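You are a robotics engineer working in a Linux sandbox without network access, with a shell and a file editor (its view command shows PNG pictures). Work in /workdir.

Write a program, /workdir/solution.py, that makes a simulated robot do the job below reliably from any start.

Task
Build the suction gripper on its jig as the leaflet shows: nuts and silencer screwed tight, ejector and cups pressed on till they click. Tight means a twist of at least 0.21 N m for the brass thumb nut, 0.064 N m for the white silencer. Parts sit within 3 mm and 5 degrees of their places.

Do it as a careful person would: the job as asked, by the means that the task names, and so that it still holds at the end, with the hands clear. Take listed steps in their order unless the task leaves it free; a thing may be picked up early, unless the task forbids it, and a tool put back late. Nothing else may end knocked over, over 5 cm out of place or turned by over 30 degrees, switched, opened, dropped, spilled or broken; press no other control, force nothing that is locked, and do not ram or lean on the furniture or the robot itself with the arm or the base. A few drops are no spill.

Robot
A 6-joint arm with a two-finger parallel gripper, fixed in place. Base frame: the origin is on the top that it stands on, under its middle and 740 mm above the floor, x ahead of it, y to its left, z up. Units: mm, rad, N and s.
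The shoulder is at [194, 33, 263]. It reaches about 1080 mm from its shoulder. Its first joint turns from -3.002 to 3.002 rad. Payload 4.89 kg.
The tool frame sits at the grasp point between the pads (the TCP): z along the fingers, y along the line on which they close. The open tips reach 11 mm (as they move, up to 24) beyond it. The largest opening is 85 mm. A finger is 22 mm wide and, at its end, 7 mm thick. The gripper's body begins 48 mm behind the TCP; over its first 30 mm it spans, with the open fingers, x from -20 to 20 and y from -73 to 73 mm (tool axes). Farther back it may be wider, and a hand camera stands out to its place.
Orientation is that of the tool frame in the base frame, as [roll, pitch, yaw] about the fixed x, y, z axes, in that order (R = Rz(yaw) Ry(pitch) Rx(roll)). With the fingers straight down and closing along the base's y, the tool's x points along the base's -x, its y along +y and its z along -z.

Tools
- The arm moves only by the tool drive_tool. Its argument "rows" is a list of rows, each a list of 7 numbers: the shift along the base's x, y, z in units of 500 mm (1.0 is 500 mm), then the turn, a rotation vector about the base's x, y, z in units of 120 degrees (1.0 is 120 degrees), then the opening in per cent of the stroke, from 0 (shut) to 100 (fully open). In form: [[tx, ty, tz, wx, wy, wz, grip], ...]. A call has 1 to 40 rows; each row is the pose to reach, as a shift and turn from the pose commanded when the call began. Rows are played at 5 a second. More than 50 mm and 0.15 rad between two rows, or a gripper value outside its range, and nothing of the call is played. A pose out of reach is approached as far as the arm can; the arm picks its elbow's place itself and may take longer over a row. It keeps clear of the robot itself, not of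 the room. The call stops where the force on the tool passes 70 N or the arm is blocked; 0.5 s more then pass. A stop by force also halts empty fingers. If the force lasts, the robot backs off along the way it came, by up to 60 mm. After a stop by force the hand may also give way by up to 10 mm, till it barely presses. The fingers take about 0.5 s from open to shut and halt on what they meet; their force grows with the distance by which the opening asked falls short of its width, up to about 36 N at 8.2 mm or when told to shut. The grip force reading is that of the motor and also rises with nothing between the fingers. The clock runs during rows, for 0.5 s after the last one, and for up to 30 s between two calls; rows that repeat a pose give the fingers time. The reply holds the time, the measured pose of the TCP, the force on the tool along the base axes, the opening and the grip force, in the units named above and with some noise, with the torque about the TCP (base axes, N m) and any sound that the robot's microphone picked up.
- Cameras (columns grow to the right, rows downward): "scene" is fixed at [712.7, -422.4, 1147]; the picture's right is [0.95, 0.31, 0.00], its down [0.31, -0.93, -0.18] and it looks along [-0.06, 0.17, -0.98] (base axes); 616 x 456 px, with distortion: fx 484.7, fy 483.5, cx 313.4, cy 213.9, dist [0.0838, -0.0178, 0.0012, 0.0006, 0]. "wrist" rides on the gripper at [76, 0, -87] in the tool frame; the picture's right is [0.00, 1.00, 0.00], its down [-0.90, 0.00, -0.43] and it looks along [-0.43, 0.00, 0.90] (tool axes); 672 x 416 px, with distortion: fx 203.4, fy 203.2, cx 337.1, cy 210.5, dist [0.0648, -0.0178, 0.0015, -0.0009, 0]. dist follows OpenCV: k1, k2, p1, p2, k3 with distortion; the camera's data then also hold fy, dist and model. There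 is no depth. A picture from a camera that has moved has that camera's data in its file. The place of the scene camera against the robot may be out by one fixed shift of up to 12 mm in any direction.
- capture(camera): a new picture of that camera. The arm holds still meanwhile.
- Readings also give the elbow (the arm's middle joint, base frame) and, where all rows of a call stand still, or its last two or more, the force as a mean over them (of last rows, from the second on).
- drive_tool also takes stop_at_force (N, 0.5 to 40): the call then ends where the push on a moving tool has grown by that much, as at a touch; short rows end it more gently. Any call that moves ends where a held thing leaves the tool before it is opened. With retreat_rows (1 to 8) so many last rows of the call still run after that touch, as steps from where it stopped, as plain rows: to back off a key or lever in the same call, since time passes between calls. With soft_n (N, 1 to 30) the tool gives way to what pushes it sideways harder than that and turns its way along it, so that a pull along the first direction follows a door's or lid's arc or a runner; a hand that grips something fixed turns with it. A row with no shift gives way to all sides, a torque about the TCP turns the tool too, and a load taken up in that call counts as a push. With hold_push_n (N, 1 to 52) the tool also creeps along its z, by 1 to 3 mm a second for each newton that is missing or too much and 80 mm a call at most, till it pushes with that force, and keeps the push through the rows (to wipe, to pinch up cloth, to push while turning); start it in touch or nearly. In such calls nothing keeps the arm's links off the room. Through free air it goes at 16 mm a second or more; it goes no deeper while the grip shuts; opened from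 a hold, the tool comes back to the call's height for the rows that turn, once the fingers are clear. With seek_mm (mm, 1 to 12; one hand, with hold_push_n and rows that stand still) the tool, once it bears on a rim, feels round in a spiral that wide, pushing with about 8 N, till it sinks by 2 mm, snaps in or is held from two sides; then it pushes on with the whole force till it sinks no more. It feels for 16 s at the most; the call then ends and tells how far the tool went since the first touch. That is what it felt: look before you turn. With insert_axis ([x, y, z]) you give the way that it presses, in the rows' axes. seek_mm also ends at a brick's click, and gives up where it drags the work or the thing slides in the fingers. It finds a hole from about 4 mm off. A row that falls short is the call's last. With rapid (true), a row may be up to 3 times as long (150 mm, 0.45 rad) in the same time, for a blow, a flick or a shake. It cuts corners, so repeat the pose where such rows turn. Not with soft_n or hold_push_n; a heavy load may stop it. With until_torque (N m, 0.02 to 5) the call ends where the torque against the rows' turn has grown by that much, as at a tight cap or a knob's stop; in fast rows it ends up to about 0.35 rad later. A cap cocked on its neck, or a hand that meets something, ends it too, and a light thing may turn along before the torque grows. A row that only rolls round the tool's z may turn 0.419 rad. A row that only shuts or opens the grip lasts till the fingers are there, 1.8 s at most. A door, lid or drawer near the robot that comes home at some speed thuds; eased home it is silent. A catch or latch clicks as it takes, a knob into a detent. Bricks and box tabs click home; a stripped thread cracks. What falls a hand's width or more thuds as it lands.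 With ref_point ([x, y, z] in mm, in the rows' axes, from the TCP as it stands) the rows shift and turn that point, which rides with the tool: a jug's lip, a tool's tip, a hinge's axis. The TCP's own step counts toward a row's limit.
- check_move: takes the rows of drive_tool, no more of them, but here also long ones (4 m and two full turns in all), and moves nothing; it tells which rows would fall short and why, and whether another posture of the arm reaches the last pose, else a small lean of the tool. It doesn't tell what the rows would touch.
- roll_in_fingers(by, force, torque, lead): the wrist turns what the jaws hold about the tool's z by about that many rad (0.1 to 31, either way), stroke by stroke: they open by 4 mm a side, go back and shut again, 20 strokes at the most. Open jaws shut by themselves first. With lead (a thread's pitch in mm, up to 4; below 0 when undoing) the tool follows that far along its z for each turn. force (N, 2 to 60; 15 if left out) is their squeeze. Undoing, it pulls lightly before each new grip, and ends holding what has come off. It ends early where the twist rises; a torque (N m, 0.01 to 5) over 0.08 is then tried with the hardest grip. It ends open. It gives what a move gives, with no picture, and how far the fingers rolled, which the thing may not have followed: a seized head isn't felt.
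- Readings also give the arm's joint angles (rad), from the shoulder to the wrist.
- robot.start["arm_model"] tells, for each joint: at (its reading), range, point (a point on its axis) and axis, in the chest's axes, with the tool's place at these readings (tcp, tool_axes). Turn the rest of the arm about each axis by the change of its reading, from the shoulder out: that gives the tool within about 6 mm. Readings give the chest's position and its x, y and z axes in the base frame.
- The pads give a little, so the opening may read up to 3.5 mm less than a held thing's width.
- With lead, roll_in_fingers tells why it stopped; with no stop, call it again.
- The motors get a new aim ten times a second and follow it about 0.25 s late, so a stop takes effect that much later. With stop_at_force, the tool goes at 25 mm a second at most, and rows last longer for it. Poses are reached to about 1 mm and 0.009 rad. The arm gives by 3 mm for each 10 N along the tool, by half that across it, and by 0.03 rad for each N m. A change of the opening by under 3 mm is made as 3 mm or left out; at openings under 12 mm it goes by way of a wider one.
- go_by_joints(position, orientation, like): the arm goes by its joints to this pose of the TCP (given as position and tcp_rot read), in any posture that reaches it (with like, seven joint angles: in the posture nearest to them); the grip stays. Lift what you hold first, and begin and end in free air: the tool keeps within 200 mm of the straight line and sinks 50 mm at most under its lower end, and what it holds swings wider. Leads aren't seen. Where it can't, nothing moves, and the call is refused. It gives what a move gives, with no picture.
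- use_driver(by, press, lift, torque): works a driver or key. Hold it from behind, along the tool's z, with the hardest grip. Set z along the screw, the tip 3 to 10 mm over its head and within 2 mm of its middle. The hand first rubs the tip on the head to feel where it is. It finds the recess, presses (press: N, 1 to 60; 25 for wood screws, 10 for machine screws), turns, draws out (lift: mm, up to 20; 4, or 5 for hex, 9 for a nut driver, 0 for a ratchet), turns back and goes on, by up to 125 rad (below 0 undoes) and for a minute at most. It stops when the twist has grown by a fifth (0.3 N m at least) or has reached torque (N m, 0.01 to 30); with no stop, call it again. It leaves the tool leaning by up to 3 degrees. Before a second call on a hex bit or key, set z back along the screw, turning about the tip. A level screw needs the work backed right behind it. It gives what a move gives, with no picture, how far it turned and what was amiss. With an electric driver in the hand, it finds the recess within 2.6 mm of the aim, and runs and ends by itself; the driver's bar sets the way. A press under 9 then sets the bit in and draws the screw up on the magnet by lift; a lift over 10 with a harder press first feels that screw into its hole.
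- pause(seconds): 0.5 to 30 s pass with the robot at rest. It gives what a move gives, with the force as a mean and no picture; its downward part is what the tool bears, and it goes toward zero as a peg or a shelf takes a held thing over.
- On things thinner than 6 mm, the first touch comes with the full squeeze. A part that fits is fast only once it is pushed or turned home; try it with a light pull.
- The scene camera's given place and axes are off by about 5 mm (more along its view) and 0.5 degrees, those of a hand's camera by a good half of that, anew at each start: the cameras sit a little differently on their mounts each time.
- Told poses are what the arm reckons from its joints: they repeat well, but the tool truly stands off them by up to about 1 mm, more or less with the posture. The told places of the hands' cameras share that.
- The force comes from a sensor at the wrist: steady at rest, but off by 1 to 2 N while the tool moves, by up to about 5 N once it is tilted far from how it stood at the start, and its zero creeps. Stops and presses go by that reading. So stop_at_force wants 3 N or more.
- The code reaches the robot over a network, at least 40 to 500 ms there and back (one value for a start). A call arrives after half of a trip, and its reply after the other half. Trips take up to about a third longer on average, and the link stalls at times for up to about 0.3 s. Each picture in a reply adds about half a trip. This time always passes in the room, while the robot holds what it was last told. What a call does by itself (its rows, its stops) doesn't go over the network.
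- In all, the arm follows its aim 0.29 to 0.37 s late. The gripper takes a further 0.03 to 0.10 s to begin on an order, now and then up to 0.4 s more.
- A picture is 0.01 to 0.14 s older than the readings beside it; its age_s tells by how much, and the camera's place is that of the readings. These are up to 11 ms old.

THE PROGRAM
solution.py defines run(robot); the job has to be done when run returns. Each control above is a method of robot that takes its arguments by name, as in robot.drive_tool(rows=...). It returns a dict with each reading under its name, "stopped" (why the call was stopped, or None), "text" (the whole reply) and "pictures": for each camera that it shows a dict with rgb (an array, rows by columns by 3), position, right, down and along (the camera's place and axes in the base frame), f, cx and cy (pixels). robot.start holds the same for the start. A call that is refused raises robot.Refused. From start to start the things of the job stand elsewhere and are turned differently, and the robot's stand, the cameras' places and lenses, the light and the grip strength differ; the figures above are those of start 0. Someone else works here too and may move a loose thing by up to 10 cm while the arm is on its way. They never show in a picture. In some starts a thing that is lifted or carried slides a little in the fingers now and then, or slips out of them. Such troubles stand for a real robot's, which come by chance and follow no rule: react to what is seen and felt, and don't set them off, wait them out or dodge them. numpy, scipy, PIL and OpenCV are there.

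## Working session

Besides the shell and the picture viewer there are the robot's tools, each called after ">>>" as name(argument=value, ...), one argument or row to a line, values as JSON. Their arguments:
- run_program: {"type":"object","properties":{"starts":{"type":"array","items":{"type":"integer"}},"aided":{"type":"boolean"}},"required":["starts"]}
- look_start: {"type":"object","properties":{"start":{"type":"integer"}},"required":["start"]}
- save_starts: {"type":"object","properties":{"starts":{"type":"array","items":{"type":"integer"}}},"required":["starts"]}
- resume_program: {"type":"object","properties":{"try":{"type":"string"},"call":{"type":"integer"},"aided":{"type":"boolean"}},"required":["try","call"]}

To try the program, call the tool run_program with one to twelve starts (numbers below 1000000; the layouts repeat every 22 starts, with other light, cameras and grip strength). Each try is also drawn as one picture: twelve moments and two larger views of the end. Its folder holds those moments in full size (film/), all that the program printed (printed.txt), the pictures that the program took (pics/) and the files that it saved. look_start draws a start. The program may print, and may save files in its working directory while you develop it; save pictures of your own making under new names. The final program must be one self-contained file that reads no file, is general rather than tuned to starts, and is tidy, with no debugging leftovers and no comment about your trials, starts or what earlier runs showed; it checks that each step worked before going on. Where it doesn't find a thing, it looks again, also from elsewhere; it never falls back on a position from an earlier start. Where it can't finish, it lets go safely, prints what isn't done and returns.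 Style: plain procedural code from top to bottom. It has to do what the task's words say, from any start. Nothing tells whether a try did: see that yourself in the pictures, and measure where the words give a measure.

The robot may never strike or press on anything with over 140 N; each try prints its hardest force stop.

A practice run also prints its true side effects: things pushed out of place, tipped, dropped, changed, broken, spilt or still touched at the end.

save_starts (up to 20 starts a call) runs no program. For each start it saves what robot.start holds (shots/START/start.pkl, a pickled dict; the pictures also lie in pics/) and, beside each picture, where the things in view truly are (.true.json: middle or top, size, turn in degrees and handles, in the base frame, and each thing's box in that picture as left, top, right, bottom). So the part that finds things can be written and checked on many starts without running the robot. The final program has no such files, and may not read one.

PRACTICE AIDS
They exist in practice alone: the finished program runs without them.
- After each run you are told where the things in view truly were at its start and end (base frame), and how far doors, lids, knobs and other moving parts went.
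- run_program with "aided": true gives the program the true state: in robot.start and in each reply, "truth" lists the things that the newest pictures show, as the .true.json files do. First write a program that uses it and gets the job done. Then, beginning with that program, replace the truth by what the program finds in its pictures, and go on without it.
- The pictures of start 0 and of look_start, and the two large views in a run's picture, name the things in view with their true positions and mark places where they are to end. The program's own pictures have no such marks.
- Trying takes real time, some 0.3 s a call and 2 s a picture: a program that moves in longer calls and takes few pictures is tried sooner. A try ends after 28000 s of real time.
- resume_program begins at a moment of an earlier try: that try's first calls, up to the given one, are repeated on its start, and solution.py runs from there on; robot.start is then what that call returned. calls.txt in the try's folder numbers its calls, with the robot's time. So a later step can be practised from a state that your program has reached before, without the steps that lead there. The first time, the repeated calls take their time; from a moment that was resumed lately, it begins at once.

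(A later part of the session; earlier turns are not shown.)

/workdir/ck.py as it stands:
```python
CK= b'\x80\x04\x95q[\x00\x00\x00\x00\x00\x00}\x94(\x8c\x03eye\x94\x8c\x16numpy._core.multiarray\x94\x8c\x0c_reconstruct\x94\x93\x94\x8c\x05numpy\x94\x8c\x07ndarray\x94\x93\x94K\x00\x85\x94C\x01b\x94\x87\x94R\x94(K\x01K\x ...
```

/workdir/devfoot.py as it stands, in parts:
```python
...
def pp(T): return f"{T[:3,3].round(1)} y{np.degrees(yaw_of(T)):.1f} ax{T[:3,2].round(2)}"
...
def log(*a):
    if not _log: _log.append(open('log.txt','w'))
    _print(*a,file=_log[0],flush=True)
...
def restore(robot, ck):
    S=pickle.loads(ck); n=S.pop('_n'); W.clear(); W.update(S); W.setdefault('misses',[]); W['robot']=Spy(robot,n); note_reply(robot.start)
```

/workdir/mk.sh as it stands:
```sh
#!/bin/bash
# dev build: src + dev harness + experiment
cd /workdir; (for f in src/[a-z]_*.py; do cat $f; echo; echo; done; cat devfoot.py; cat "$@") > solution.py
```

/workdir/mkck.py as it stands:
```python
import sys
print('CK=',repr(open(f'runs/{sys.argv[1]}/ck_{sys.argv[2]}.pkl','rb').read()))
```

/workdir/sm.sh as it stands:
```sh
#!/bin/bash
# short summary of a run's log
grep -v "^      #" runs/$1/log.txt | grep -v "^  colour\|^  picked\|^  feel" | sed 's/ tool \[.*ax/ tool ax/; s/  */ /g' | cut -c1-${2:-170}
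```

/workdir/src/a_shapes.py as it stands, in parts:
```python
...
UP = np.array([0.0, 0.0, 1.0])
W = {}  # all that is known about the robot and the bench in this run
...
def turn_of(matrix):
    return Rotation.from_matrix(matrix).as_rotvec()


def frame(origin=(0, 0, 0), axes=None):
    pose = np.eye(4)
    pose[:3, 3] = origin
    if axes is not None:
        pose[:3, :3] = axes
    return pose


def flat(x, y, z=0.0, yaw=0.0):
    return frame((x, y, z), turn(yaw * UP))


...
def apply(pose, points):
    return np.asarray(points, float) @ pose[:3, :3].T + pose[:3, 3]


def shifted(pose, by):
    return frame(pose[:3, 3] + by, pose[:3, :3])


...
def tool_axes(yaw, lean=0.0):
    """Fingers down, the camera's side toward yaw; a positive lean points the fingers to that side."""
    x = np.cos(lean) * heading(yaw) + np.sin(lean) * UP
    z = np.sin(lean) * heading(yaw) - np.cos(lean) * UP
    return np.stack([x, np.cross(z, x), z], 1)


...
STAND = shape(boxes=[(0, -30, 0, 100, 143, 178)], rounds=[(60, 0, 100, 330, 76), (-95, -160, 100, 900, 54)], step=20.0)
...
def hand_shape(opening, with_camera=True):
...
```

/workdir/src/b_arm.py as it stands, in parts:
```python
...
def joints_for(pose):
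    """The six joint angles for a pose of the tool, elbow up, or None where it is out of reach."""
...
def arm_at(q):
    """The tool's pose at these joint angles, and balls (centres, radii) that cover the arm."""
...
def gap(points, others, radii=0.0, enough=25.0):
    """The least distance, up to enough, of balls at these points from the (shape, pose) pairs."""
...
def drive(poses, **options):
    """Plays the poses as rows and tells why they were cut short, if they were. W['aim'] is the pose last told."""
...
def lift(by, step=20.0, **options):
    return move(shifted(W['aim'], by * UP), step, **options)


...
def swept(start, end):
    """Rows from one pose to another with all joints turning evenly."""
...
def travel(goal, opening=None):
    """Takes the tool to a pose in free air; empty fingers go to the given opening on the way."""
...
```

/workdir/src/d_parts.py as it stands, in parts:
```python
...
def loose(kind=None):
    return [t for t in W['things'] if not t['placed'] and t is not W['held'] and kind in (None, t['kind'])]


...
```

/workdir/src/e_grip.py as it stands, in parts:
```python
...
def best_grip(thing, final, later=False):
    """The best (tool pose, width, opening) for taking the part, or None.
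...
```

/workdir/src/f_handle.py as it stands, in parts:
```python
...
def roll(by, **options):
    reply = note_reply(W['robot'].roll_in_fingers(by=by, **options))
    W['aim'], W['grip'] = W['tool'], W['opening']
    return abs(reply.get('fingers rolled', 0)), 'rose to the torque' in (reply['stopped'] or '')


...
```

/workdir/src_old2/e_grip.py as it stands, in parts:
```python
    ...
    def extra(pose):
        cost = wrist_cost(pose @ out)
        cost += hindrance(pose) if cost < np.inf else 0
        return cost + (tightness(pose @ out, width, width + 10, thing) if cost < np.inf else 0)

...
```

```bash
cd /workdir && awk '/== mount nut/{p++} p==1' runs/030_start84/log.txt | head -0; grep -n "Trying\|== mount nut" runs/030_start84/log.txt | head -5; sed -n '/== mount nut/,$p' runs/030_start84/log.txt | awk '/== mount nut/{p++} p>=2' | sed 's/  */ /g; s/stopped in row//' | cut -c1-170 | grep -v capture | awk '/drive 9 \[3.5\]|drive 1[01] \[3.5\]/{n++; if(n>5 && n%8) next} {print}' | head -75
```

```text
307:== mount nut call 239 t545.8 real 1082
344:== mount nut call 266 t750.7 real 1273
410:!! Trying again: the nut does not go in.
455:!! Trying again: the nut does not screw in.
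458:!! Trying again: the hand does not get to the nut's place.
== mount nut call 266 t750.7 real 1273
 #267 drive 8 t753.8 p[805.5, 108.1, 92.2] F[-0.8, -0.3, -0.3] w85.1/0.1
 #268 drive 1 t754.7 p[805.5, 107.9, 92.3] F[-0.8, -0.2, -0.1] w85.1/0.1
 #270 drive 16 t759.0 p[812.2, 102.2, 92.5] F[-0.9, 0.2, -0.7] w85.1/0.1
 #271 drive 1 t759.9 p[812.2, 102.2, 92.5] F[-1.0, -0.1, -0.5] w85.1/0.0
 scan: nut[812 107 8] T0 0.80=0.89*0.76 err[-0.4 0.2 -0.1] T0 | cup[749 82 16] T0 0.79=0.88*0.76 err[-0. -0.3 -0.6] T0 | sleeve[759 150 11] T0 0.76=0.91*0.68 err[-0.8 0.1
 pick nut[812 107 8] T0 0.80=0.89*0.76 err[-0.4 0.2 -0.1] T0 tool [811.6 107.2 28.1] y-70.0 ax[ 0. 0. -1.] open 42
 #273 drive 3 t765.0 p[811.9, 107.2, 78.0] F[0.1, -0.5, 0.3] w42.2/0.1
 #274 drive 1 t765.9 p[811.9, 107.1, 78.0] F[-0.1, -0.4, 0.5] w42.2/0.0
 colour nut 0.87 [812. 107.1 -0.2] y0.7 ax[-0. -0. 1.] err[-0. 0.1 -0.2] T0
 #276 drive 1 t767.1 p[812.1, 107.4, 48.1] F[-0.6, -0.2, -0.1] w42.2/0.0
 #277 drive 1 t768.1 p[812.1, 107.5, 48.3] F[-0.5, -0.1, -0.1] w42.2/0.1
 #278 drive 4 [6] t769.6 p[812.1, 107.4, 28.0] F[0.1, -0.6, -0.3] w42.2/0.1
 #279 drive 3 t771.1 p[812.2, 107.4, 28.2] F[0.5, -0.4, -0.2] w30.0/33.3
 #280 drive 3 t772.4 p[811.8, 107.5, 78.2] F[-0.2, 0.2, -0.6] w30.0/33.4
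 picked w30.0 in_hand [ 0.3 -0. 28.4] y-70.9 ax[-0. 0. -1.]
 #281 drive 12 t775.7 p[456.0, -60.3, 138.1] F[-0.1, 0.5, -1.1] w30.0/33.5
 #282 drive 1 t776.7 p[456.1, -60.3, 138.0] F[0.0, 0.3, -1.1] w30.0/33.8
 in_hand moved [-0.9 -0. -0. ] [-0. 0. 0.] err[ 0.3 0.3 -0.4] T2
 feel nut [455.2 -60. 98.3] y-101.0 ax[ 0. 0. -1.]
 #284 drive 1 t777.9 p[452.2, -58.3, 115.6] F[-0.4, -0.4, -0.4] w30.0/33.9
 #285 drive 8 [3.5] t780.2 p[454.3, -59.4, 105.9] F[5.5, -1.4, -3.9] w29.6/33.5  8: FORCE
 #286 drive 9 [3.5] t781.2 p[454.0, -59.2, 107.2] F[0.1, 0.1, -0.5] w29.6/34.2  2: FORCE
 #287 drive 9 [3.5] t783.5 p[454.7, -60.1, 106.2] F[-0.4, -0.4, 0.4] w29.6/33.7  8: FORCE
 #288 drive 9 [3.5] t785.7 p[455.7, -60.4, 106.2] F[-0.2, 0.1, 0.0] w29.6/34.0  8: FORCE
 #289 drive 9 [3.5] t787.8 p[455.3, -58.9, 106.9] F[-1.3, -0.2, 0.1] w27.8/34.3  7: FORCE
 #290 drive 9 [3.5] t789.9 p[455.2, -59.9, 106.8] F[-1.3, 0.8, 0.3] w27.8/33.8  7: FORCE
 #293 drive 9 [3.5] t795.4 p[455.3, -60.1, 107.7] F[0.2, 0.6, -1.1] w27.8/33.1  7: FORCE
 #301 drive 9 [3.5] t812.3 p[454.1, -61.0, 106.9] F[-0.2, 0.3, 0.3] w27.8/34.2  8: FORCE
 #309 drive 9 [3.5] t826.6 p[454.9, -60.1, 106.8] F[-0.3, -0.3, 0.5] w27.8/33.9  8: FORCE
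 #317 drive 9 [3.5] t840.9 p[457.6, -59.5, 107.8] F[-0.1, -0.3, 0.3] w27.8/33.7  7: FORCE
 #325 drive 9 [3.5] t856.4 p[452.8, -60.2, 108.0] F[0.0, -0.4, -0.3] w27.8/33.8  7: FORCE
!! Trying again: the nut does not go in.
 #326 drive 5 t858.2 p[453.3, -60.3, 157.7] F[-0.6, 0.1, -1.2] w27.8/34.1
 #327 drive 8 t861.0 p[550.9, -240.8, 78.3] F[-1.1, 0.0, -0.6] w27.8/34.2
 #328 drive 1 t861.9 p[550.9, -240.6, 78.4] F[-1.1, 0.0, -0.7] w27.8/33.6
 in_hand moved [ 0.5 -0.1 1.4] [-0. 1.9 0. ] err[ 0.1 0.8 -0.3] T2
 #330 drive 1 t863.1 p[550.7, -240.8, 59.7] F[-0.6, -0.5, -0.4] w27.8/34.0
 #331 drive 5 [5] t864.8 p[550.7, -240.8, 37.6] F[-0.6, -0.5, -0.3] w27.8/33.4
 let go nut [ 551.2 -239.5 -0.8] y-30.6 ax[-0. -0. 1.] tool ax [ 0.01 0.04 -1. ]
 #333 drive 3 t868.7 p[550.9, -240.7, 28.9] F[-0.8, 0.0, 0.3] w40.0/0.0
 #334 drive 3 t870.0 p[551.2, -240.8, 79.0] F[-0.6, -0.5, -0.8] w40.0/0.1
 #335 drive 3 t871.8 p[549.6, -245.0, 91.5] F[-0.4, 0.1, -0.1] w85.1/0.0
 #336 drive 1 t872.7 p[549.6, -245.0, 91.4] F[-0.6, -0.2, 0.0] w85.1/0.0
 #338 drive 16 t877.0 p[546.6, -236.8, 91.3] F[-0.3, -0.3, 0.1] w85.1/0.1
 #339 drive 1 t877.9 p[546.5, -236.8, 91.3] F[-0.2, -0.2, 0.1] w85.1/0.0
 scan: nut[ 551 -240 8] T0 0.78=0.88*0.75 err[ 0.3 -0.4 -0.1] T0
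 pick nut[ 551 -240 8] T0 0.78=0.88*0.75 err[ 0.3 -0.4 -0.1] T0 tool [ 551.3 -240.4 28. ] y150.0 ax[-0. -0. -1.] open 42
 #341 drive 3 t881.5 p[551.0, -240.8, 77.5] F[-0.8, -0.2, 0.5] w42.2/0.0
 #342 drive 1 t882.4 p[551.0, -240.7, 77.6] F[-1.0, -0.2, 0.4] w42.2/0.0
 colour nut 0.87 [ 551.3 -240.4 -0.2] y0.1 ax[0. 0. 1.] err[ 0.3 -0.4 -0.2] T0
 #344 drive 1 t883.6 p[550.9, -240.4, 47.6] F[-0.3, 0.1, 0.5] w42.2/0.0
 #345 drive 4 [6] t885.1 p[550.9, -240.6, 27.8] F[-0.8, 0.1, 0.2] w42.2/0.2
 #346 drive 3 t886.7 p[550.9, -240.7, 27.8] F[-0.8, -0.1, 0.7] w30.0/33.6
 #347 drive 3 t888.0 p[550.8, -240.5, 77.7] F[-0.6, -0.5, -1.3] w30.0/33.8
 picked w30.0 in_hand [-0.3 0. 28. ] y150.1 ax[ 0. -0. -1.]
 #348 drive 7 t890.3 p[454.4, -59.4, 136.6] F[-0.5, -0.5, -1.0] w30.0/33.7
 #349 drive 1 t891.2 p[454.5, -59.6, 136.5] F[-0.6, -0.6, -0.9] w30.0/34.0
 in_hand moved [-0.3 0. -0. ] [ 0. -0. 0.] err[ 0. 0.3 -0.5] T1
 feel nut [454.6 -60.4 98. ] y165.3 ax[-0. 0. -1.]
 #351 drive 1 t892.5 p[454.9, -56.7, 115.2] F[-1.0, -0.5, -0.1] w30.0/34.2
 #352 drive 8 [3.5] t894.6 p[455.6, -57.3, 106.9] F[-0.6, -0.3, 0.3] w30.0/33.4  8: FORCE
 in after 3 calls at [0.2 0.2 7.3]
 #354 roll_ 0 [25, 1.25, 0.4] t917.6 p[456.3, -60.7, 105.8] F[-0.6, 0.2, 0.8] w0.0/27.6 fingers rolled: 2.793 strokes: 2 stopped: the grip shut on nothing
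 #355 roll_ 0 [25, 1.25, 0.4] t919.8 p[456.3, -60.6, 105.8] F[-0.8, 0.0, 1.2] w0.0/27.2 fingers rolled: 0.0 strokes: 0 stopped: the jaws are shut, and hold nothing
 #356 roll_ 0 [25, 1.25, 0.4] t922.0 p[456.3, -60.6, 105.8] F[-1.0, -0.1, 1.2] w0.0/27.0 fingers rolled: 0.0 strokes: 0 stopped: the jaws are shut, and hold nothing
 #357 roll_ 0 [25, 1.25, 0.4] t924.2 p[456.3, -60.7, 105.8] F[-0.7, -0.1, 1.4] w0.0/27.3 fingers rolled: 0.0 strokes: 0 stopped: the jaws are shut, and hold nothing
 #358 roll_ 0 [25, 1.25, 0.4] t926.5 p[456.3, -60.6, 105.8] F[-0.9, 0.2, 0.9] w0.0/27.1 fingers rolled: 0.0 strokes: 0 stopped: the jaws are shut, and hold nothing
 #359 roll_ 0 [25, 1.25, 0.4] t928.7 p[456.3, -60.6, 105.8] F[-0.7, 0.1, 1.2] w0.0/26.7 fingers rolled: 0.0 strokes: 0 stopped: the jaws are shut, and hold nothing
 #360 roll_ 0 [25, 1.25, 0.4] t930.9 p[456.3, -60.7, 105.8] F[-0.9, 0.0, 1.1] w0.0/27.5 fingers rolled: 0.0 strokes: 0 stopped: the jaws are shut, and hold nothing
!! Trying again: the nut does not screw in.
 #361 drive 3 t932.4 p[456.3, -60.6, 105.8] F[-0.7, -0.1, 1.2] w35.9/0.0
 #362 drive 6 t934.3 p[455.8, -60.3, 155.9] F[-0.6, -0.5, -0.1] w35.9/0.1
!! Trying again: the hand does not get to the nut's place.
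 #363 drive 3 t935.8 p[455.8, -60.3, 155.8] F[-0.5, -0.5, -0.2] w35.9/0.1
```

```bash
cd /workdir && grep -n "^35[0-4]\b\|^ *35[0-4]" runs/030_start84/calls.txt | cut -c1-150; grep "#353" runs/030_start84/log.txt; python3 mkck.py 030_start84 266 > ck.py; cat > x9.py <<'EOF'
def run(robot):
    restore(robot,CK); W['aim']=W['tool']; W['grip']=0
    def st(tag): log(tag,pp(W['tool']),W['reply']['force'],W['reply']['torque'],W['opening'],W['reply']['joint angles'][-1],W['heard'])
    def pull():
        z=W['aim']; r=lift(4,1,stop_at_force=4); st('pull %s'%bool(r)); lift(-6,1,stop_at_force=3.5); st('down')
    try:
        st('start'); log(W['reply']['text'])
        for i in range(2):
            drive([W['aim']@flat(0,0,0,0.14*k) for k in range(1,10)],hold_push_n=4); st('turned'); W['aim']=W['tool']
            pull()
        for i in range(2):
            roll(6,lead=1.25,torque=0.4); st('rolled')
    except BaseException: log(traceback.format_exc())
EOF
./mk.sh ck.py x9.py
```

```text
350:350 891.4 s capture
351:351 892.5 s drive_tool
352:352 894.6 s drive_tool
353:353 897.1 s drive_tool
354:354 917.6 s roll_in_fingers
      #353 drive 9 [3.5] t897.1 p[454.8, -60.2, 105.3] F[-1.4, -1.4, -3.0] w30.0/34.1 stopped in row 9: FORCE
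```

>>> resume_program(
  try="030_start84",
  call=353,
  aided=true,
)

```text
start 84: the program ran to its end; ended at 963 s after 8 calls; force stops 0; side effects: none; picture: runs/031_start84/film.png
truly, at the start (base frame, mm): gripper spine middle [253.0, -233.0, 20.0], turned 9.0 degrees; black cup rail middle [375.0, -53.0, 23.0], turned -6.0 degrees; yellow buffer sleeve middle [899.0, -272.0, 11.0], turned 132.0 degrees; yellow buffer sleeve middle [688.0, -7.0, 11.0], turned 21.0 degrees; black cup rail middle [579.0, -237.0, 23.0], turned 92.0 degrees; yellow buffer sleeve middle [961.0, -268.0, 11.0], turned -98.0 degrees; yellow buffer sleeve middle [772.0, -265.0, 11.0], turned -2.0 degrees; brass thumb nut middle [812.0, 107.0, 8.0], turned -154.0 degrees; blue suction cup middle [900.0, -108.0, 25.0], turned 34.0 degrees; blue suction cup middle [749.0, 82.0, 17.0], turned 167.0 degrees; brass thumb nut middle [720.0, -269.0, 8.0], turned -155.0 degrees; blue suction cup middle [695.0, -153.0, 17.0], turned 45.0 degrees; blue suction cup middle [858.0, -275.0, 17.0], turned -167.0 degrees; red vacuum ejector middle [307.0, -116.0, 13.0], turned -91.0 degrees; white silencer middle [979.0, -190.0, 19.0], turned -15.0 degrees
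truly, at the end (base frame, mm): gripper spine middle [550.0, -60.0, 60.0], turned 180.0 degrees; black cup rail middle [455.0, -59.0, 79.0], turned 0.0 degrees; yellow buffer sleeve middle [899.0, -272.0, 11.0], turned 132.0 degrees; yellow buffer sleeve middle [760.0, 150.0, 11.0], turned 22.0 degrees; black cup rail middle [645.0, -61.0, 79.0], turned 180.0 degrees; yellow buffer sleeve middle [939.0, -238.0, 11.0], turned -98.0 degrees; yellow buffer sleeve middle [772.0, -265.0, 11.0], turned -2.0 degrees; brass thumb nut middle [455.0, -60.0, 83.0], turned 92.0 degrees; blue suction cup middle [900.0, -108.0, 25.0], turned 34.0 degrees; blue suction cup middle [749.0, 82.0, 17.0], turned 167.0 degrees; brass thumb nut middle [645.0, -60.0, 78.0], turned -171.0 degrees; blue suction cup middle [431.0, -242.0, 17.0], turned -53.0 degrees; blue suction cup middle [820.0, -270.0, 17.0], turned 173.0 degrees; red vacuum ejector middle [307.0, -116.0, 13.0], turned -91.0 degrees; white silencer middle [979.0, -190.0, 19.0], turned -15.0 degrees; leaflet middle [478.0, 194.0, 133.0], turned -6.0 degrees
```

```bash
cd /workdir && sed 's/  */ /g' runs/031_start84/log.txt | cut -c1-230; grep -B6 -A4 "did not click" runs/030_start{76,81}/log.txt | sed 's/  */ /g; s/runs.030_start//; s/.log.txt//' | cut -c1-200
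```

```text
start [454.8 -60.2 105.4] y165.1 ax[-0. 0. -1.] [-1.4, -1.4, -3.0] [0.15, -0.13, 0.03] 30.0 -0.234 
clock: 897.1
position: [454.8, -60.2, 105.4]
tcp_rot: [3.14, -0.002, 2.882]
force: [-1.4, -1.4, -3.0]
torque: [0.15, -0.13, 0.03]
grip_width: 30.0
finger_force: 33.6
joint angles: [-0.494, 0.169, 0.0, 2.423, 2.59, 1.569, -0.234]
elbow: [127.0, -28.0, 681.8]
joints allow a turn about the tool's z of: [3.142, -2.793]
chest position: [0.0, 0.0, 263.2]
chest axes: [[1.0, 0.0, 0.0], [0.0, 1.0, 0.0], [0.0, 0.0, 1.0]]
stopped in row 9: the force on the tool changed by as much as was asked; the commanded pose now lies on the row's line, as far along as the tool got
 #267 drive 9 [4] t899.6 p[454.5, -60.4, 105.1] F[-2.0, 0.3, 2.8] w30.0/33.8
turned [454.5 -60.4 105.1] y92.9 ax[ 0. 0. -1.] [-2.0, 0.3, 2.8] [0.01, -0.08, 0.04] 30.0 1.026 
 #268 drive 4 [4] t901.2 p[454.4, -60.3, 105.1] F[-1.0, 0.3, -0.2] w30.0/33.7 stopped in row 4: FORCE
pull True [454.4 -60.3 105.1] y92.9 ax[ 0. 0. -1.] [-1.0, 0.3, -0.2] [0.03, -0.12, -0.02] 30.0 1.025 
 #269 drive 6 [3.5] t902.4 p[454.4, -60.3, 105.1] F[-0.8, 0.1, 0.0] w30.0/33.7 stopped in row 3: FORCE
down [454.4 -60.3 105.1] y92.9 ax[ 0. 0. -1.] [-0.8, 0.1, 0.0] [0.03, -0.12, 0.0] 30.0 1.025 
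 #270 drive 9 [4] t905.1 p[454.4, -60.0, 104.9] F[-1.4, 0.6, 3.0] w30.0/33.8
turned [454.4 -60. 104.9] y20.9 ax[ 0. 0. -1.] [-1.4, 0.6, 3.0] [-0.01, -0.09, 0.03] 30.0 2.281 
 #271 drive 4 [4] t906.7 p[454.4, -60.0, 105.0] F[-0.8, 0.5, -0.4] w30.0/33.2 stopped in row 4: FORCE
pull True [454.4 -60. 105. ] y20.9 ax[ 0. 0. -1.] [-0.8, 0.5, -0.4] [-0.02, -0.11, -0.03] 30.0 2.283 
 #272 drive 6 [3.5] t907.8 p[454.4, -60.0, 104.9] F[-0.7, 0.3, -0.1] w30.0/33.5 stopped in row 3: FORCE
down [454.4 -60. 104.9] y20.9 ax[ 0. 0. -1.] [-0.7, 0.3, -0.1] [0.0, -0.1, -0.02] 30.0 2.283 
 #273 roll_ 0 [6, 1.25, 0.4] t935.9 p[454.1, -60.0, 103.5] F[-0.5, -0.4, 0.4] w44.8/0.0 fingers rolled: 6.004 strokes: 3
rolled [454.1 -60. 103.5] y36.8 ax[ 0.01 -0. -1. ] [-0.5, -0.4, 0.4] [0.07, -0.07, 0.0] 44.8 2.004 
 #274 roll_ 0 [6, 1.25, 0.4] t963.3 p[454.6, -59.5, 102.1] F[-0.5, 0.0, -0.2] w44.8/0.1 fingers rolled: 6.004 strokes: 3
rolled [454.6 -59.5 102.1] y53.5 ax[ 0.01 -0.01 -1. ] [-0.5, 0.0, -0.2] [0.03, -0.06, -0.01] 44.8 1.719 
76- #584 drive 1 t1674.8 p[697.4, -139.5, 128.5] F[-4.6, 1.9, 14.6] w38.4/38.0
76- #585 drive 1 t1676.0 p[697.4, -139.6, 128.5] F[-6.0, 2.3, 18.9] w38.4/37.5
76- #586 drive 1 t1677.2 p[697.5, -139.6, 128.5] F[-7.0, 3.0, 23.5] w38.4/37.6
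76- #587 drive 1 t1678.4 p[697.3, -139.4, 128.6] F[-2.5, 0.4, 9.9] w38.4/37.8
76- #588 drive 1 t1679.7 p[697.4, -139.4, 128.8] F[-1.4, 1.0, 4.0] w38.4/37.3
76- #589 drive 1 t1680.8 p[697.3, -139.3, 129.0] F[-0.8, 0.7, 1.2] w38.4/37.6
76:!! Trying again: the cup did not click.
76- #590 drive 5 t1682.8 p[697.0, -139.1, 178.3] F[-0.6, -0.1, -0.3] w38.4/38.0
76- #591 drive 6 t1685.6 p[689.5, -240.5, 86.5] F[-0.3, 0.3, -0.5] w38.4/37.3
76- #592 drive 1 t1686.8 p[689.5, -240.5, 86.5] F[-0.3, 0.0, -0.2] w38.4/38.1
76- #593 capture
--
81- #554 drive 1 t1388.0 p[372.5, 534.9, 140.7] F[-0.3, -4.9, 19.7] w36.3/34.9
81- #555 drive 1 t1389.0 p[372.7, 535.1, 140.6] F[-0.8, -5.7, 24.2] w36.3/34.4
81- #556 drive 1 t1389.9 p[372.7, 534.8, 140.8] F[1.4, -0.9, 10.4] w36.3/35.0
81- #557 drive 1 t1390.9 p[372.3, 534.8, 140.9] F[2.1, -0.8, 3.9] w36.3/35.0
81- #558 drive 1 t1391.8 p[372.2, 534.8, 140.9] F[1.9, -1.0, 4.3] w36.3/35.1
81- #559 drive 1 t1392.8 p[372.3, 534.7, 141.2] F[0.9, -0.9, 1.9] w36.3/35.0
81:!! Trying again: the cup did not click.
81- #560 drive 5 t1394.6 p[371.7, 534.6, 191.1] F[0.9, -1.1, -0.2] w36.3/34.9
81- #561 drive 11 t1398.4 p[572.6, 332.5, 87.6] F[0.8, -0.9, -0.3] w36.8/34.4
81- #562 drive 1 t1399.4 p[572.4, 332.4, 87.8] F[0.6, -1.1, -0.4] w36.8/34.5
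81- #563 capture
```

```bash
cd /workdir && for s in 76 81; do n=$(grep -n "did not click" runs/030_start$s/log.txt | cut -d: -f1); head -$n runs/030_start$s/log.txt | tac | sed '/in_hand moved/q' | tac | sed 's/  */ /g; s/stopped in row//' | cut -c1-200 | head -12; done; n=$(grep -n "spine does not go" runs/030_start76/log.txt | cut -d: -f1); head -$n runs/030_start76/log.txt | tac | sed '/in_hand moved/q' | tac | sed 's/  */ /g; s/stopped in row//' | cut -c1-130 | head -9; echo; grep -h -A30 "feel cup" runs/030_start*/log.txt | grep "in after" | awk '{print $3}' | tr '\n' ' '; for k in spine rail nut ejector silencer sleeve; do echo; echo -n "$k: "; for f in runs/030_start*/log.txt; do awk -v k=$k '/  feel /{on=($2==k)} on&&/in after/{printf "%s ",$3; on=0}' $f; done; done
```

```text
 in_hand moved [-0.1 0. 0. ] [0. 0. 0.] err[-0.3 0.1 0.1] T1
 feel cup [ 693.8 -141.4 129.8] y-144.3 ax[-0. -0. -1.]
 #577 drive 1 t1650.3 p[690.9, -138.9, 147.0] F[-0.4, -0.2, 0.3] w25.6/32.7
 #578 drive 8 [3.5] t1652.6 p[690.7, -138.8, 139.9] F[0.0, 0.3, 0.9] w25.6/33.1  8: FORCE
 #579 drive 13 [3.5] t1655.2 p[693.9, -141.4, 140.2] F[-0.3, 0.3, 0.6] w25.6/33.3  9: FORCE
 #580 drive 3 [10, 3.5] t1667.4 p[697.1, -139.1, 130.8] F[-0.7, 0.5, 2.2] w38.4/37.5 the tool went since the first touch: [2.9, 2.5, -9.0]  3: it sank and bears again, or is held from two sides
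 in after 4 calls at [3.3 2.3 1. ]
 #581 drive 14 [28] t1671.2 p[697.3, -139.4, 129.0] F[-1.3, 1.2, 2.6] w38.4/37.5  14: FORCE
 #582 drive 1 t1672.4 p[697.3, -139.5, 128.7] F[-2.2, 0.8, 7.2] w38.4/38.2
 #583 drive 1 t1673.6 p[697.4, -139.5, 128.6] F[-3.8, 1.6, 12.1] w38.4/37.8
 #584 drive 1 t1674.8 p[697.4, -139.5, 128.5] F[-4.6, 1.9, 14.6] w38.4/38.0
 #585 drive 1 t1676.0 p[697.4, -139.6, 128.5] F[-6.0, 2.3, 18.9] w38.4/37.5
 in_hand moved [-0.3 -0. -0. ] [-0. 0. -0.] err[-0.2 2.8 10. ] T13
 feel cup [370.8 540.6 129.6] y-179.9 ax[-0. 0. -1.]
 #546 drive 1 t1370.9 p[371.2, 544.7, 150.6] F[-1.7, -2.8, 12.9] w36.1/34.7
 #547 drive 8 [3.5] t1372.1 p[371.7, 545.4, 150.8] F[0.7, -0.7, 2.1] w36.1/34.2  3: FORCE
 #548 drive 13 [3.5] t1374.2 p[370.1, 539.9, 151.6] F[0.8, -0.5, 0.8] w36.3/34.4  7: FORCE
 #549 drive 3 [10, 3.5] t1381.1 p[371.9, 534.5, 141.1] F[0.8, -0.8, 1.7] w36.3/34.5 the tool went since the first touch: [1.8, -5.7, -10.0]  3: it sank and bears again, or is held from two sides
 in after 4 calls at [ 1.1 -6.1 11.5]
 #550 drive 14 [28] t1384.2 p[372.2, 534.8, 141.0] F[-0.1, -1.6, 3.7] w36.3/35.2  12: FORCE
 #551 drive 1 t1385.2 p[372.1, 534.8, 140.8] F[-0.3, -2.0, 5.9] w36.3/35.3
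 #552 drive 1 t1386.2 p[372.2, 534.9, 140.8] F[-0.9, -3.3, 11.1] w36.3/34.9
 #553 drive 1 t1387.1 p[372.4, 535.0, 140.7] F[-1.3, -3.9, 15.4] w36.3/34.3
 #554 drive 1 t1388.0 p[372.5, 534.9, 140.7] F[-0.3, -4.9, 19.7] w36.3/34.9
 in_hand moved [-0.4 -0.1 0. ] [ 0. -0.1 -0.2] 
 feel spine [599.4 -60.7 65.5] y179.9 ax[-0. 0. -1.]
 #140 drive 1 t366.6 p[599.5, -56.7, 83.5] F[-0.2, 0.1, -4.8] w44.0/37.6
 #141 drive 8 [3.5] t369.0 p[599.9, -56.5, 76.5] F[-1.4, 0.3, 2.5] w44.0/37.2  8: FORCE
 #142 drive 14 [3.5] t371.7 p[599.3, -61.1, 76.3] F[-0.4, 0.3, -2.4] w44.0/37.4  9: FORCE
 #143 drive 14 [3.5] t374.3 p[599.9, -60.2, 76.2] F[-0.8, -0.1, -2.5] w44.0/37.4  9: FORCE
 #144 drive 14 [3.5] t377.0 p[598.9, -60.3, 76.5] F[0.6, -0.1, -3.2] w44.0/37.5  9: FORCE
 #145 drive 14 [3.5] t379.5 p[600.0, -61.5, 76.4] F[-0.5, -0.2, -2.5] w44.0/37.1  9: FORCE
 #146 drive 14 [3.5] t382.0 p[598.6, -61.0, 76.2] F[0.4, 0.0, -2.8] w44.0/37.7  8: FORCE

4 4 4 3 4 4 4 13 4 4 4 4 3 4 3 4 3 3 4 4 4 3 4 4 3 3 
spine: 3 7 4 3 4 3 4 3 7 12 
rail: 4 3 3 3 3 3 3 3 5 3 3 3 3 3 3 3 4 3 
nut: 3 3 3 3 3 3 3 3 3 3 3 3 3 3 3 3 3 3 
ejector: 3 3 3 3 3 3 6 
silencer: 3 16 3 5 5 3 
sleeve: 4 47 4 15 3 3 3 3 4 3 17 4 3 3 4 4 3 3 3 3 3 26 3 3 
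```

```bash
cd /workdir && f=$(grep -l "in after 47" runs/030*/log.txt); echo $f; n=$(grep -n "in after 47" $f | cut -d: -f1); head -$n $f | tac | sed '/in_hand moved/q' | tac | sed 's/  */ /g; s/stopped in row//; s/ t[0-9.]* / /; s/ w[0-9./]* / /' | cut -c1-100 | awk 'NR<20 || NR>44'; f=$(grep -l "in after 26" runs/030*/log.txt); echo $f; n=$(grep -n "in after 26" $f | cut -d: -f1); head -$n $f | tac | sed '/in_hand moved/q' | tac | sed 's/  */ /g; s/stopped in row//; s/ t[0-9.]* / /; s/ w[0-9./]* / /' | cut -c1-100 | awk 'NR<9 || NR>26'
```

```text
runs/030_start73/log.txt
 in_hand moved [-2. 0.1 2.1] [ 0. -0.3 -0. ] err[ 0.1 2. -2.5] T0
 feel sleeve [694.1 -83. 102. ] y-89.5 ax[ 0. -0. -1.]
 #492 drive 1 p[690.9, -83.2, 141.7] F[0.0, 0.2, 0.3] w20.8/35.7
 #493 drive 8 [3.5] p[691.5, -83.3, 131.6] F[-0.4, -0.5, -0.7]  8: FORCE
 #494 drive 29 [3.5] p[694.1, -82.2, 130.6] F[-0.3, 0.8, 0.4]  9: FORCE
 #495 drive 29 [3.5] p[694.3, -84.1, 131.5] F[0.4, 0.2, 0.5]  8: FORCE
 #496 drive 29 [3.5] p[693.8, -81.9, 121.4] F[0.7, 0.9, 1.0]  15: FORCE
 #497 drive 12 [10] p[694.1, -81.8, 121.0] F[0.1, 0.8, 1.8]  4: FORCE
 #498 drive 32 [3.5] p[694.0, -82.1, 122.4] F[-0.4, 1.6, -0.3]  3: FORCE
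 #499 drive 13 [10] p[694.2, -81.8, 120.8] F[0.4, 0.9, 0.2]  5: FORCE
 #500 drive 32 [3.5] p[693.9, -84.0, 131.4] F[-0.2, 1.0, 0.7]  11: FORCE
 #501 drive 29 [3.5] p[694.1, -82.5, 130.0] F[-0.3, 1.6, -0.9]  10: FORCE
 #502 drive 17 [10] p[694.0, -82.3, 120.6] F[-0.5, 0.8, 0.3]  9: FORCE
 #503 drive 32 [3.5] p[693.8, -84.0, 131.4] F[0.4, -0.4, 0.5]  11: FORCE
 #504 drive 29 [3.5] p[694.5, -82.4, 129.8] F[-0.7, 2.3, -0.5]  9: FORCE
 #505 drive 17 [10] p[695.0, -82.0, 120.9] F[-0.4, 1.3, 0.7]  9: FORCE
 #506 drive 32 [3.5] p[694.2, -82.3, 123.8] F[-1.4, 1.1, -0.4]  3: FORCE
 #507 drive 14 [10] p[695.0, -82.1, 121.1] F[-0.6, 0.8, 1.2]  5: FORCE
 #508 drive 32 [3.5] p[694.8, -82.3, 124.1] F[0.0, 1.2, 0.3]  3: FORCE
 #534 drive 17 [10] p[694.5, -81.7, 120.3] F[-1.0, 0.8, 1.2]  9: FORCE
 #535 drive 32 [3.5] p[694.5, -83.9, 131.2] F[-0.2, 0.9, 0.7]  11: FORCE
 #536 drive 29 [3.5] p[694.7, -83.9, 131.1] F[-0.6, -0.1, 1.1]  9: FORCE
 #537 drive 29 [3.5] p[694.3, -81.8, 120.5] F[-0.4, 0.5, 0.7]  16: FORCE
 #538 drive 12 [10] p[694.4, -81.2, 99.6] F[-1.7, 5.9, 5.5] w20.8/35.7
 in after 47 calls at [ 0.3 1.8 -2.4]
runs/030_start86/log.txt
 in_hand moved [-1.9 0.1 2.8] [-0. 0.3 -0. ] err[ 0.4 -2.5 -2.7] T0
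 feel sleeve [524.6 -93. 102. ] y105.4 ax[ 0. -0.01 -1. ]
 #451 drive 1 p[527.4, -91.9, 141.9] F[0.8, -0.2, -0.4] w20.8/36.7
 #452 drive 8 [3.5] p[527.5, -92.2, 130.8] F[0.6, -0.5, -0.1]  8: FORCE
 #453 drive 29 [3.5] p[525.1, -94.1, 129.3] F[0.8, -0.9, -1.0]  10: FORCE
 #454 drive 29 [3.5] p[524.5, -91.9, 130.8] F[0.3, 0.0, 0.8]  9: FORCE
 #455 drive 29 [3.5] p[525.1, -92.8, 130.7] F[0.5, 0.2, 0.2]  8: FORCE
 #456 drive 29 [3.5] p[523.8, -94.3, 130.1] F[1.1, -0.4, -0.6]  9: FORCE
 #475 drive 29 [3.5] p[525.1, -95.3, 116.2] F[1.3, -1.2, -0.8]  18: FORCE
 #476 drive 10 [10] p[525.2, -95.3, 99.1] F[1.5, -2.1, 2.7] w20.8/37.1
 in after 26 calls at [ 0.6 -2.3 -2.9]
```

```bash
cd /workdir && ls runs/030_start78/ck* runs/030_start76/ck* | head -12 | tr '\n' ' '; ./sm.sh 030_start76 | sed -n 4,9p | cut -c1-160; python3 mkck.py 030_start78 308 > ck.py; cat > x10.py <<'EOF'
def run(robot):
    restore(robot,CK); W['aim']=W['tool']; W['grip']=42
    try:
        W['things']=[t for t in W['things'] if not t['placed'] or 1]
        travel(frame((250,-400,300),tool_axes(-1.0)),42)
        thing=loose('ejector')[0]; cands=[]
        def ch(options,extra):
            for c,g in sorted(options,key=lambda o:o[0]):
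                if g[2]==g[1]+12 or g[2]==g[1]+6:
                    e=extra(g)
                    if e<np.inf: cands.append((c+e,g))
        old=globals()['cheapest']; globals()['cheapest']=ch; best_grip(thing,False); globals()['cheapest']=old
        log(len(cands)); seen=set()
        for c,(tool,w,o) in sorted(cands,key=lambda o:o[0]):
            key=(*tool[:3,2].round(2),*tool[:3,1].round(1),*(tool[:3,3]/8).round())
            if key in seen: continue
            seen.add(key)
            rows=[]; P=swept(W['aim'],shifted(tool,100*UP)); P=P[::-1][::3][::-1]+[shifted(tool,50*UP),tool]
            for p in P: rows.append([*(p[:3,3]-W['aim'][:3,3])/500,*turn_of(p[:3,:3]@W['aim'][:3,:3].T)/np.radians(120),o/.85])
            r=robot.check_move(rows=np.array(rows).tolist())
            hp=apply(tool,hand_shape(o)['points']); q=joints_for(tool); _,cc,rr=arm_at(q)
            log(round(c,1),w,o,pp(tool),'x',tool[:3,0],q,'hs %.0f ha %.0f'%(gap(hp,[(STAND,np.eye(4))],enough=200.),(np.linalg.norm(hp[:,None]-cc[:35],axis=2)-rr[:35]).min()),len(rows),r['text'][:230].replace('\n',' '),[k for k in r if k!='text'] if len(seen)==1 else '')
            if len(seen)>30: break
    except BaseException: log(traceback.format_exc())
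EOF
./mk.sh ck.py x10.py
```

```text
runs/030_start76/ck_122.pkl runs/030_start76/ck_213.pkl runs/030_start76/ck_261.pkl runs/030_start76/ck_285.pkl runs/030_start76/ck_311.pkl runs/030_start76/ck_337.pkl runs/030_start76/ck_38.pkl runs/030_start76/ck_384.pkl runs/030_start76/ck_421.pkl runs/030_start76/ck_444.pkl runs/030_start76/ck_468.pkl runs/030_start76/ck_491.pkl  scan: rail[337 -6 23] T0 0.80=0.86*0.71 err[-0.5 -1.4 -0.4] T0 | nut[ 629 -210 8] T0 0.76=0.85*0.75 err[ 0.2 -1.1 -0.1] T0 | sleeve[ 726 -244 11] T0 0.75=0.89*
== lay_out call 38 t64.4 real 238
 scan: sleeve[ 444 -163 10] T90 0.63=0.92*0.52 err[ 0.2 -0.5 0.2] T90 | spine[ 387 -219 19] T0 0.34=0.54*0.37 err[36.4 2.3 -0.6] T0
 pick sleeve[ 444 -163 10] T90 0.63=0.92*0.52 err[ 0.2 -0.5 0.2] T90 tool ax[ 0.56 -0.02 -0.83] open 27
!! Trying again: the arm was stopped on its way: out of reach.
!! Trying again: the arm was stopped on its way: out of reach.
```

>>> run_program(
  starts=[78],
  aided=true,
)

```text
start 78: the program ran to its end; ended at 12 s after 16 calls; force stops 0; side effects: sg leaflet is still touched; picture: runs/032_start78/film.png
truly, at the start (base frame, mm): gripper spine middle [208.0, -485.0, 20.0], turned -10.0 degrees; black cup rail middle [271.0, -317.0, 23.0], turned 0.0 degrees; yellow buffer sleeve middle [877.0, -344.0, 19.0], turned -43.0 degrees; yellow buffer sleeve middle [639.0, -515.0, 11.0], turned -54.0 degrees; black cup rail middle [201.0, -241.0, 23.0], turned 0.0 degrees; yellow buffer sleeve middle [843.0, -173.0, 11.0], turned 47.0 degrees; yellow buffer sleeve middle [493.0, -459.0, 11.0], turned 175.0 degrees; brass thumb nut middle [404.0, -251.0, 18.0], turned -123.0 degrees; blue suction cup middle [644.0, -407.0, 25.0], turned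 93.0 degrees; blue suction cup middle [858.0, -415.0, 25.0], turned -110.0 degrees; brass thumb nut middle [390.0, -465.0, 8.0], turned -55.0 degrees; blue suction cup middle [581.0, -453.0, 17.0], turned -98.0 degrees; blue suction cup middle [649.0, -210.0, 17.0], turned -85.0 degrees; red vacuum ejector middle [38.0, -238.0, 13.0], turned -38.0 degrees; white silencer middle [501.0, -518.0, 11.0], turned -32.0 degrees; leaflet middle [463.0, -44.0, 133.0], turned -7.0 degrees
truly, at the end (base frame, mm): gripper spine middle [208.0, -485.0, 20.0], turned -10.0 degrees; black cup rail middle [271.0, -317.0, 23.0], turned 0.0 degrees; yellow buffer sleeve middle [877.0, -344.0, 19.0], turned -43.0 degrees; yellow buffer sleeve middle [639.0, -515.0, 11.0], turned -54.0 degrees; black cup rail middle [201.0, -241.0, 23.0], turned 0.0 degrees; yellow buffer sleeve middle [843.0, -173.0, 11.0], turned 47.0 degrees; yellow buffer sleeve middle [493.0, -459.0, 11.0], turned 175.0 degrees; brass thumb nut middle [404.0, -251.0, 18.0], turned -123.0 degrees; blue suction cup middle [644.0, -407.0, 25.0], turned 93.0 degrees; blue suction cup middle [858.0, -415.0, 25.0], turned -110.0 degrees; brass thumb nut middle [390.0, -465.0, 8.0], turned -55.0 degrees; blue suction cup middle [581.0, -453.0, 17.0], turned -98.0 degrees; blue suction cup middle [649.0, -210.0, 17.0], turned -85.0 degrees; red vacuum ejector middle [38.0, -238.0, 13.0], turned -38.0 degrees; white silencer middle [501.0, -518.0, 11.0], turned -32.0 degrees
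```

```bash
cd /workdir && ls && wc -l src/* && cat runs/032_start78/log.txt | head -80
```

```text
a.txt
bench.py
cal.pkl
cal2.pkl
ck.py
devfoot.py
devlib.py
dv.py
e1.py
e2.py
e3.py
ed.py
geo.py
h4.npy
kin.py
m1.py
m2.py
m3.py
m4.py
m5.py
m6.py
m7.py
m_d2.py
m_d3.py
m_d4.py
m_d5.py
m_d6.py
m_d7.py
m_dbg.py
mall.sh
mk.sh
mkck.py
mock.py
mock0.py
mock_a.txt
mock_b.txt
mont.py
pics
runs
sbench.py
shots
sm.sh
solution.py
src
src_old1
src_old2
src_old3
start0
stuck.pkl
t1.py
t10.py
t11.py
t12.py
t13.py
t14.py
t15.py
t16.py
t2.py
t20.py
t21.py
t22.py
t23.py
t24.py
t25.py
t26.py
t27.py
t28.py
t3.py
t4.py
t5.py
t6.py
t7.py
t8.py
t9.py
tab.py
tones.pkl
v
x1.py
x10.py
x2.py
x3.py
x4.py
x5.py
x6.py
x7.py
x8.py
x9.py
  224 src/a_shapes.py
  270 src/b_arm.py
  123 src/c_fit.py
  133 src/d_find.py
  194 src/d_parts.py
  159 src/e_grip.py
  482 src/f_handle.py
 1585 total
      #309 drive 21  t5.3 p[348.0, -329.9, 306.4] F[0.5, 1.1, -0.1] w42.0/0.1
      #310 drive 15  t9.1 p[250.2, -400.0, 300.1] F[-0.1, 0.7, 0.0] w42.0/0.0
61
11.6 30 42 [  60.3 -257.8   26.5] y-37.5 ax[-0.57  0.44 -0.7 ] x [ 0.55 -0.42 -0.72] [-1.56  0.51  2.44  2.39  2.17  2.42] hs 6 ha 47 5 every row is in reach ['stopped', 'every row is in reach', 'truth', 'pictures']
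11.7 30 42 [  60.3 -257.8   26.5] y142.5 ax[-0.57  0.44 -0.7 ] x [-0.55  0.42  0.72] [-1.56  0.51  2.44  2.39  2.17 -0.73] hs 6 ha 6 12 would fall short: row 9 (row 9: the arm would meet the robot's body; short by 19.0 mm and 4.067 rad; another posture of the arm reaches the last pose) 
12.9 30 42 [  61.6 -258.7   28.1] y-37.5 ax[-0.57  0.44 -0.7 ] x [ 0.55 -0.42 -0.72] [-1.56  0.5   2.44  2.38  2.17  2.42] hs 7 ha 47 5 every row is in reach 
13.0 30 42 [  61.6 -258.7   28.1] y142.5 ax[-0.57  0.44 -0.7 ] x [-0.55  0.42  0.72] [-1.56  0.5   2.44  2.38  2.17 -0.72] hs 7 ha 6 12 would fall short: row 9, 10, 11, 12 (row 9: joint 6 at its end (1 is at the shoulder); short by 10.0 mm and 2.321 rad; another posture of the arm reaches the last pose) 
13.7 30 42 [  56.3 -254.7   24.2] y142.5 ax[-0.67  0.51 -0.54] x [-0.43  0.33  0.84] [-1.51  0.61  2.34  2.15  2.26 -0.55] hs 7 ha -3 12 would fall short: row 9 (row 9: the arm would meet the robot's body; short by 19.0 mm and 4.067 rad; another posture of the arm reaches the last pose) 
14.8 30 42 [  63.  -259.8   24.2] y142.5 ax[-0.67  0.51 -0.54] x [-0.43  0.33  0.84] [-1.49  0.61  2.32  2.13  2.25 -0.54] hs 12 ha -1 12 would fall short: row 9, 10, 11, 12 (row 9: joint 6 at its end (1 is at the shoulder); short by 10.0 mm and 2.356 rad; another posture of the arm reaches the last pose) 
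16.8 30 42 [  64.1 -260.7   25.1] y142.5 ax[-0.67  0.51 -0.54] x [-0.43  0.33  0.84] [-1.49  0.61  2.31  2.12  2.24 -0.54] hs 13 ha -1 12 would fall short: row 9, 10, 11, 12 (row 9: joint 6 at its end (1 is at the shoulder); short by 10.0 mm and 2.356 rad; another posture of the arm reaches the last pose) 
18.6 30 42 [  50.6 -250.3   25.1] y142.5 ax[-0.67  0.51 -0.54] x [-0.43  0.33  0.84] [-1.52  0.6   2.36  2.18  2.27 -0.57] hs 3 ha -4 12 would fall short: row 9, 11, 12 (row 9: the arm would meet the robot's body; short by 20.0 mm and 4.189 rad; another posture of the arm reaches the last pose) 
23.7 30 42 [  54.8 -253.5   28.1] y-37.5 ax[-0.57  0.44 -0.7 ] x [ 0.55 -0.42 -0.72] [-1.58  0.5   2.46  2.41  2.18  2.4 ] hs 2 ha 47 5 would fall short: row 4, 5 (row 4: the arm would meet the robot's body; short by 30.0 mm and 0.0 rad; another posture of the arm reaches the last pose) 
23.8 30 42 [  54.8 -253.5   28.1] y142.5 ax[-0.57  0.44 -0.7 ] x [-0.55  0.42  0.72] [-1.58  0.5   2.46  2.41  2.18 -0.74] hs 2 ha 5 12 would fall short: row 9, 11, 12 (row 9: the arm would meet the robot's body; short by 20.0 mm and 4.241 rad; another posture of the arm reaches the last pose) 
28.2 30 42 [  51.9 -251.3   21. ] y142.5 ax[-0.74  0.57 -0.36] x [-0.29  0.22  0.93] [-1.48  0.73  2.23  1.91  2.32 -0.37] hs 5 ha -3 12 would fall short: row 10, 11, 12 (row 10: the arm would meet the robot's body; short by 14.0 mm and 4.119 rad; another posture of the arm reaches the last pose) 
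28.3 30 42 [  58.6 -256.4   21. ] y142.5 ax[-0.74  0.57 -0.36] x [-0.29  0.22  0.93] [-1.46  0.73  2.21  1.88  2.31 -0.36] hs 10 ha -1 12 would fall short: row 10 (row 10: the arm would meet the robot's body; short by 14.0 mm and 4.067 rad; another posture of the arm reaches the last pose) 
29.3 30 42 [  65.3 -261.6   21. ] y142.5 ax[-0.74  0.57 -0.36] x [-0.29  0.22  0.93] [-1.45  0.73  2.19  1.86  2.3  -0.35] hs 16 ha 1 12 would fall short: row 10 (row 10: the arm would meet the robot's body; short by 12.0 mm and 3.997 rad; another posture of the arm reaches the last pose) 
29.6 30 42 [  52.6 -251.8   21.3] y142.5 ax[-0.74  0.57 -0.36] x [-0.29  0.22  0.93] [-1.48  0.72  2.23  1.9   2.32 -0.37] hs 6 ha -3 12 would fall short: row 10, 11, 12 (row 10: the arm would meet the robot's body; short by 14.0 mm and 4.119 rad; another posture of the arm reaches the last pose) 
```

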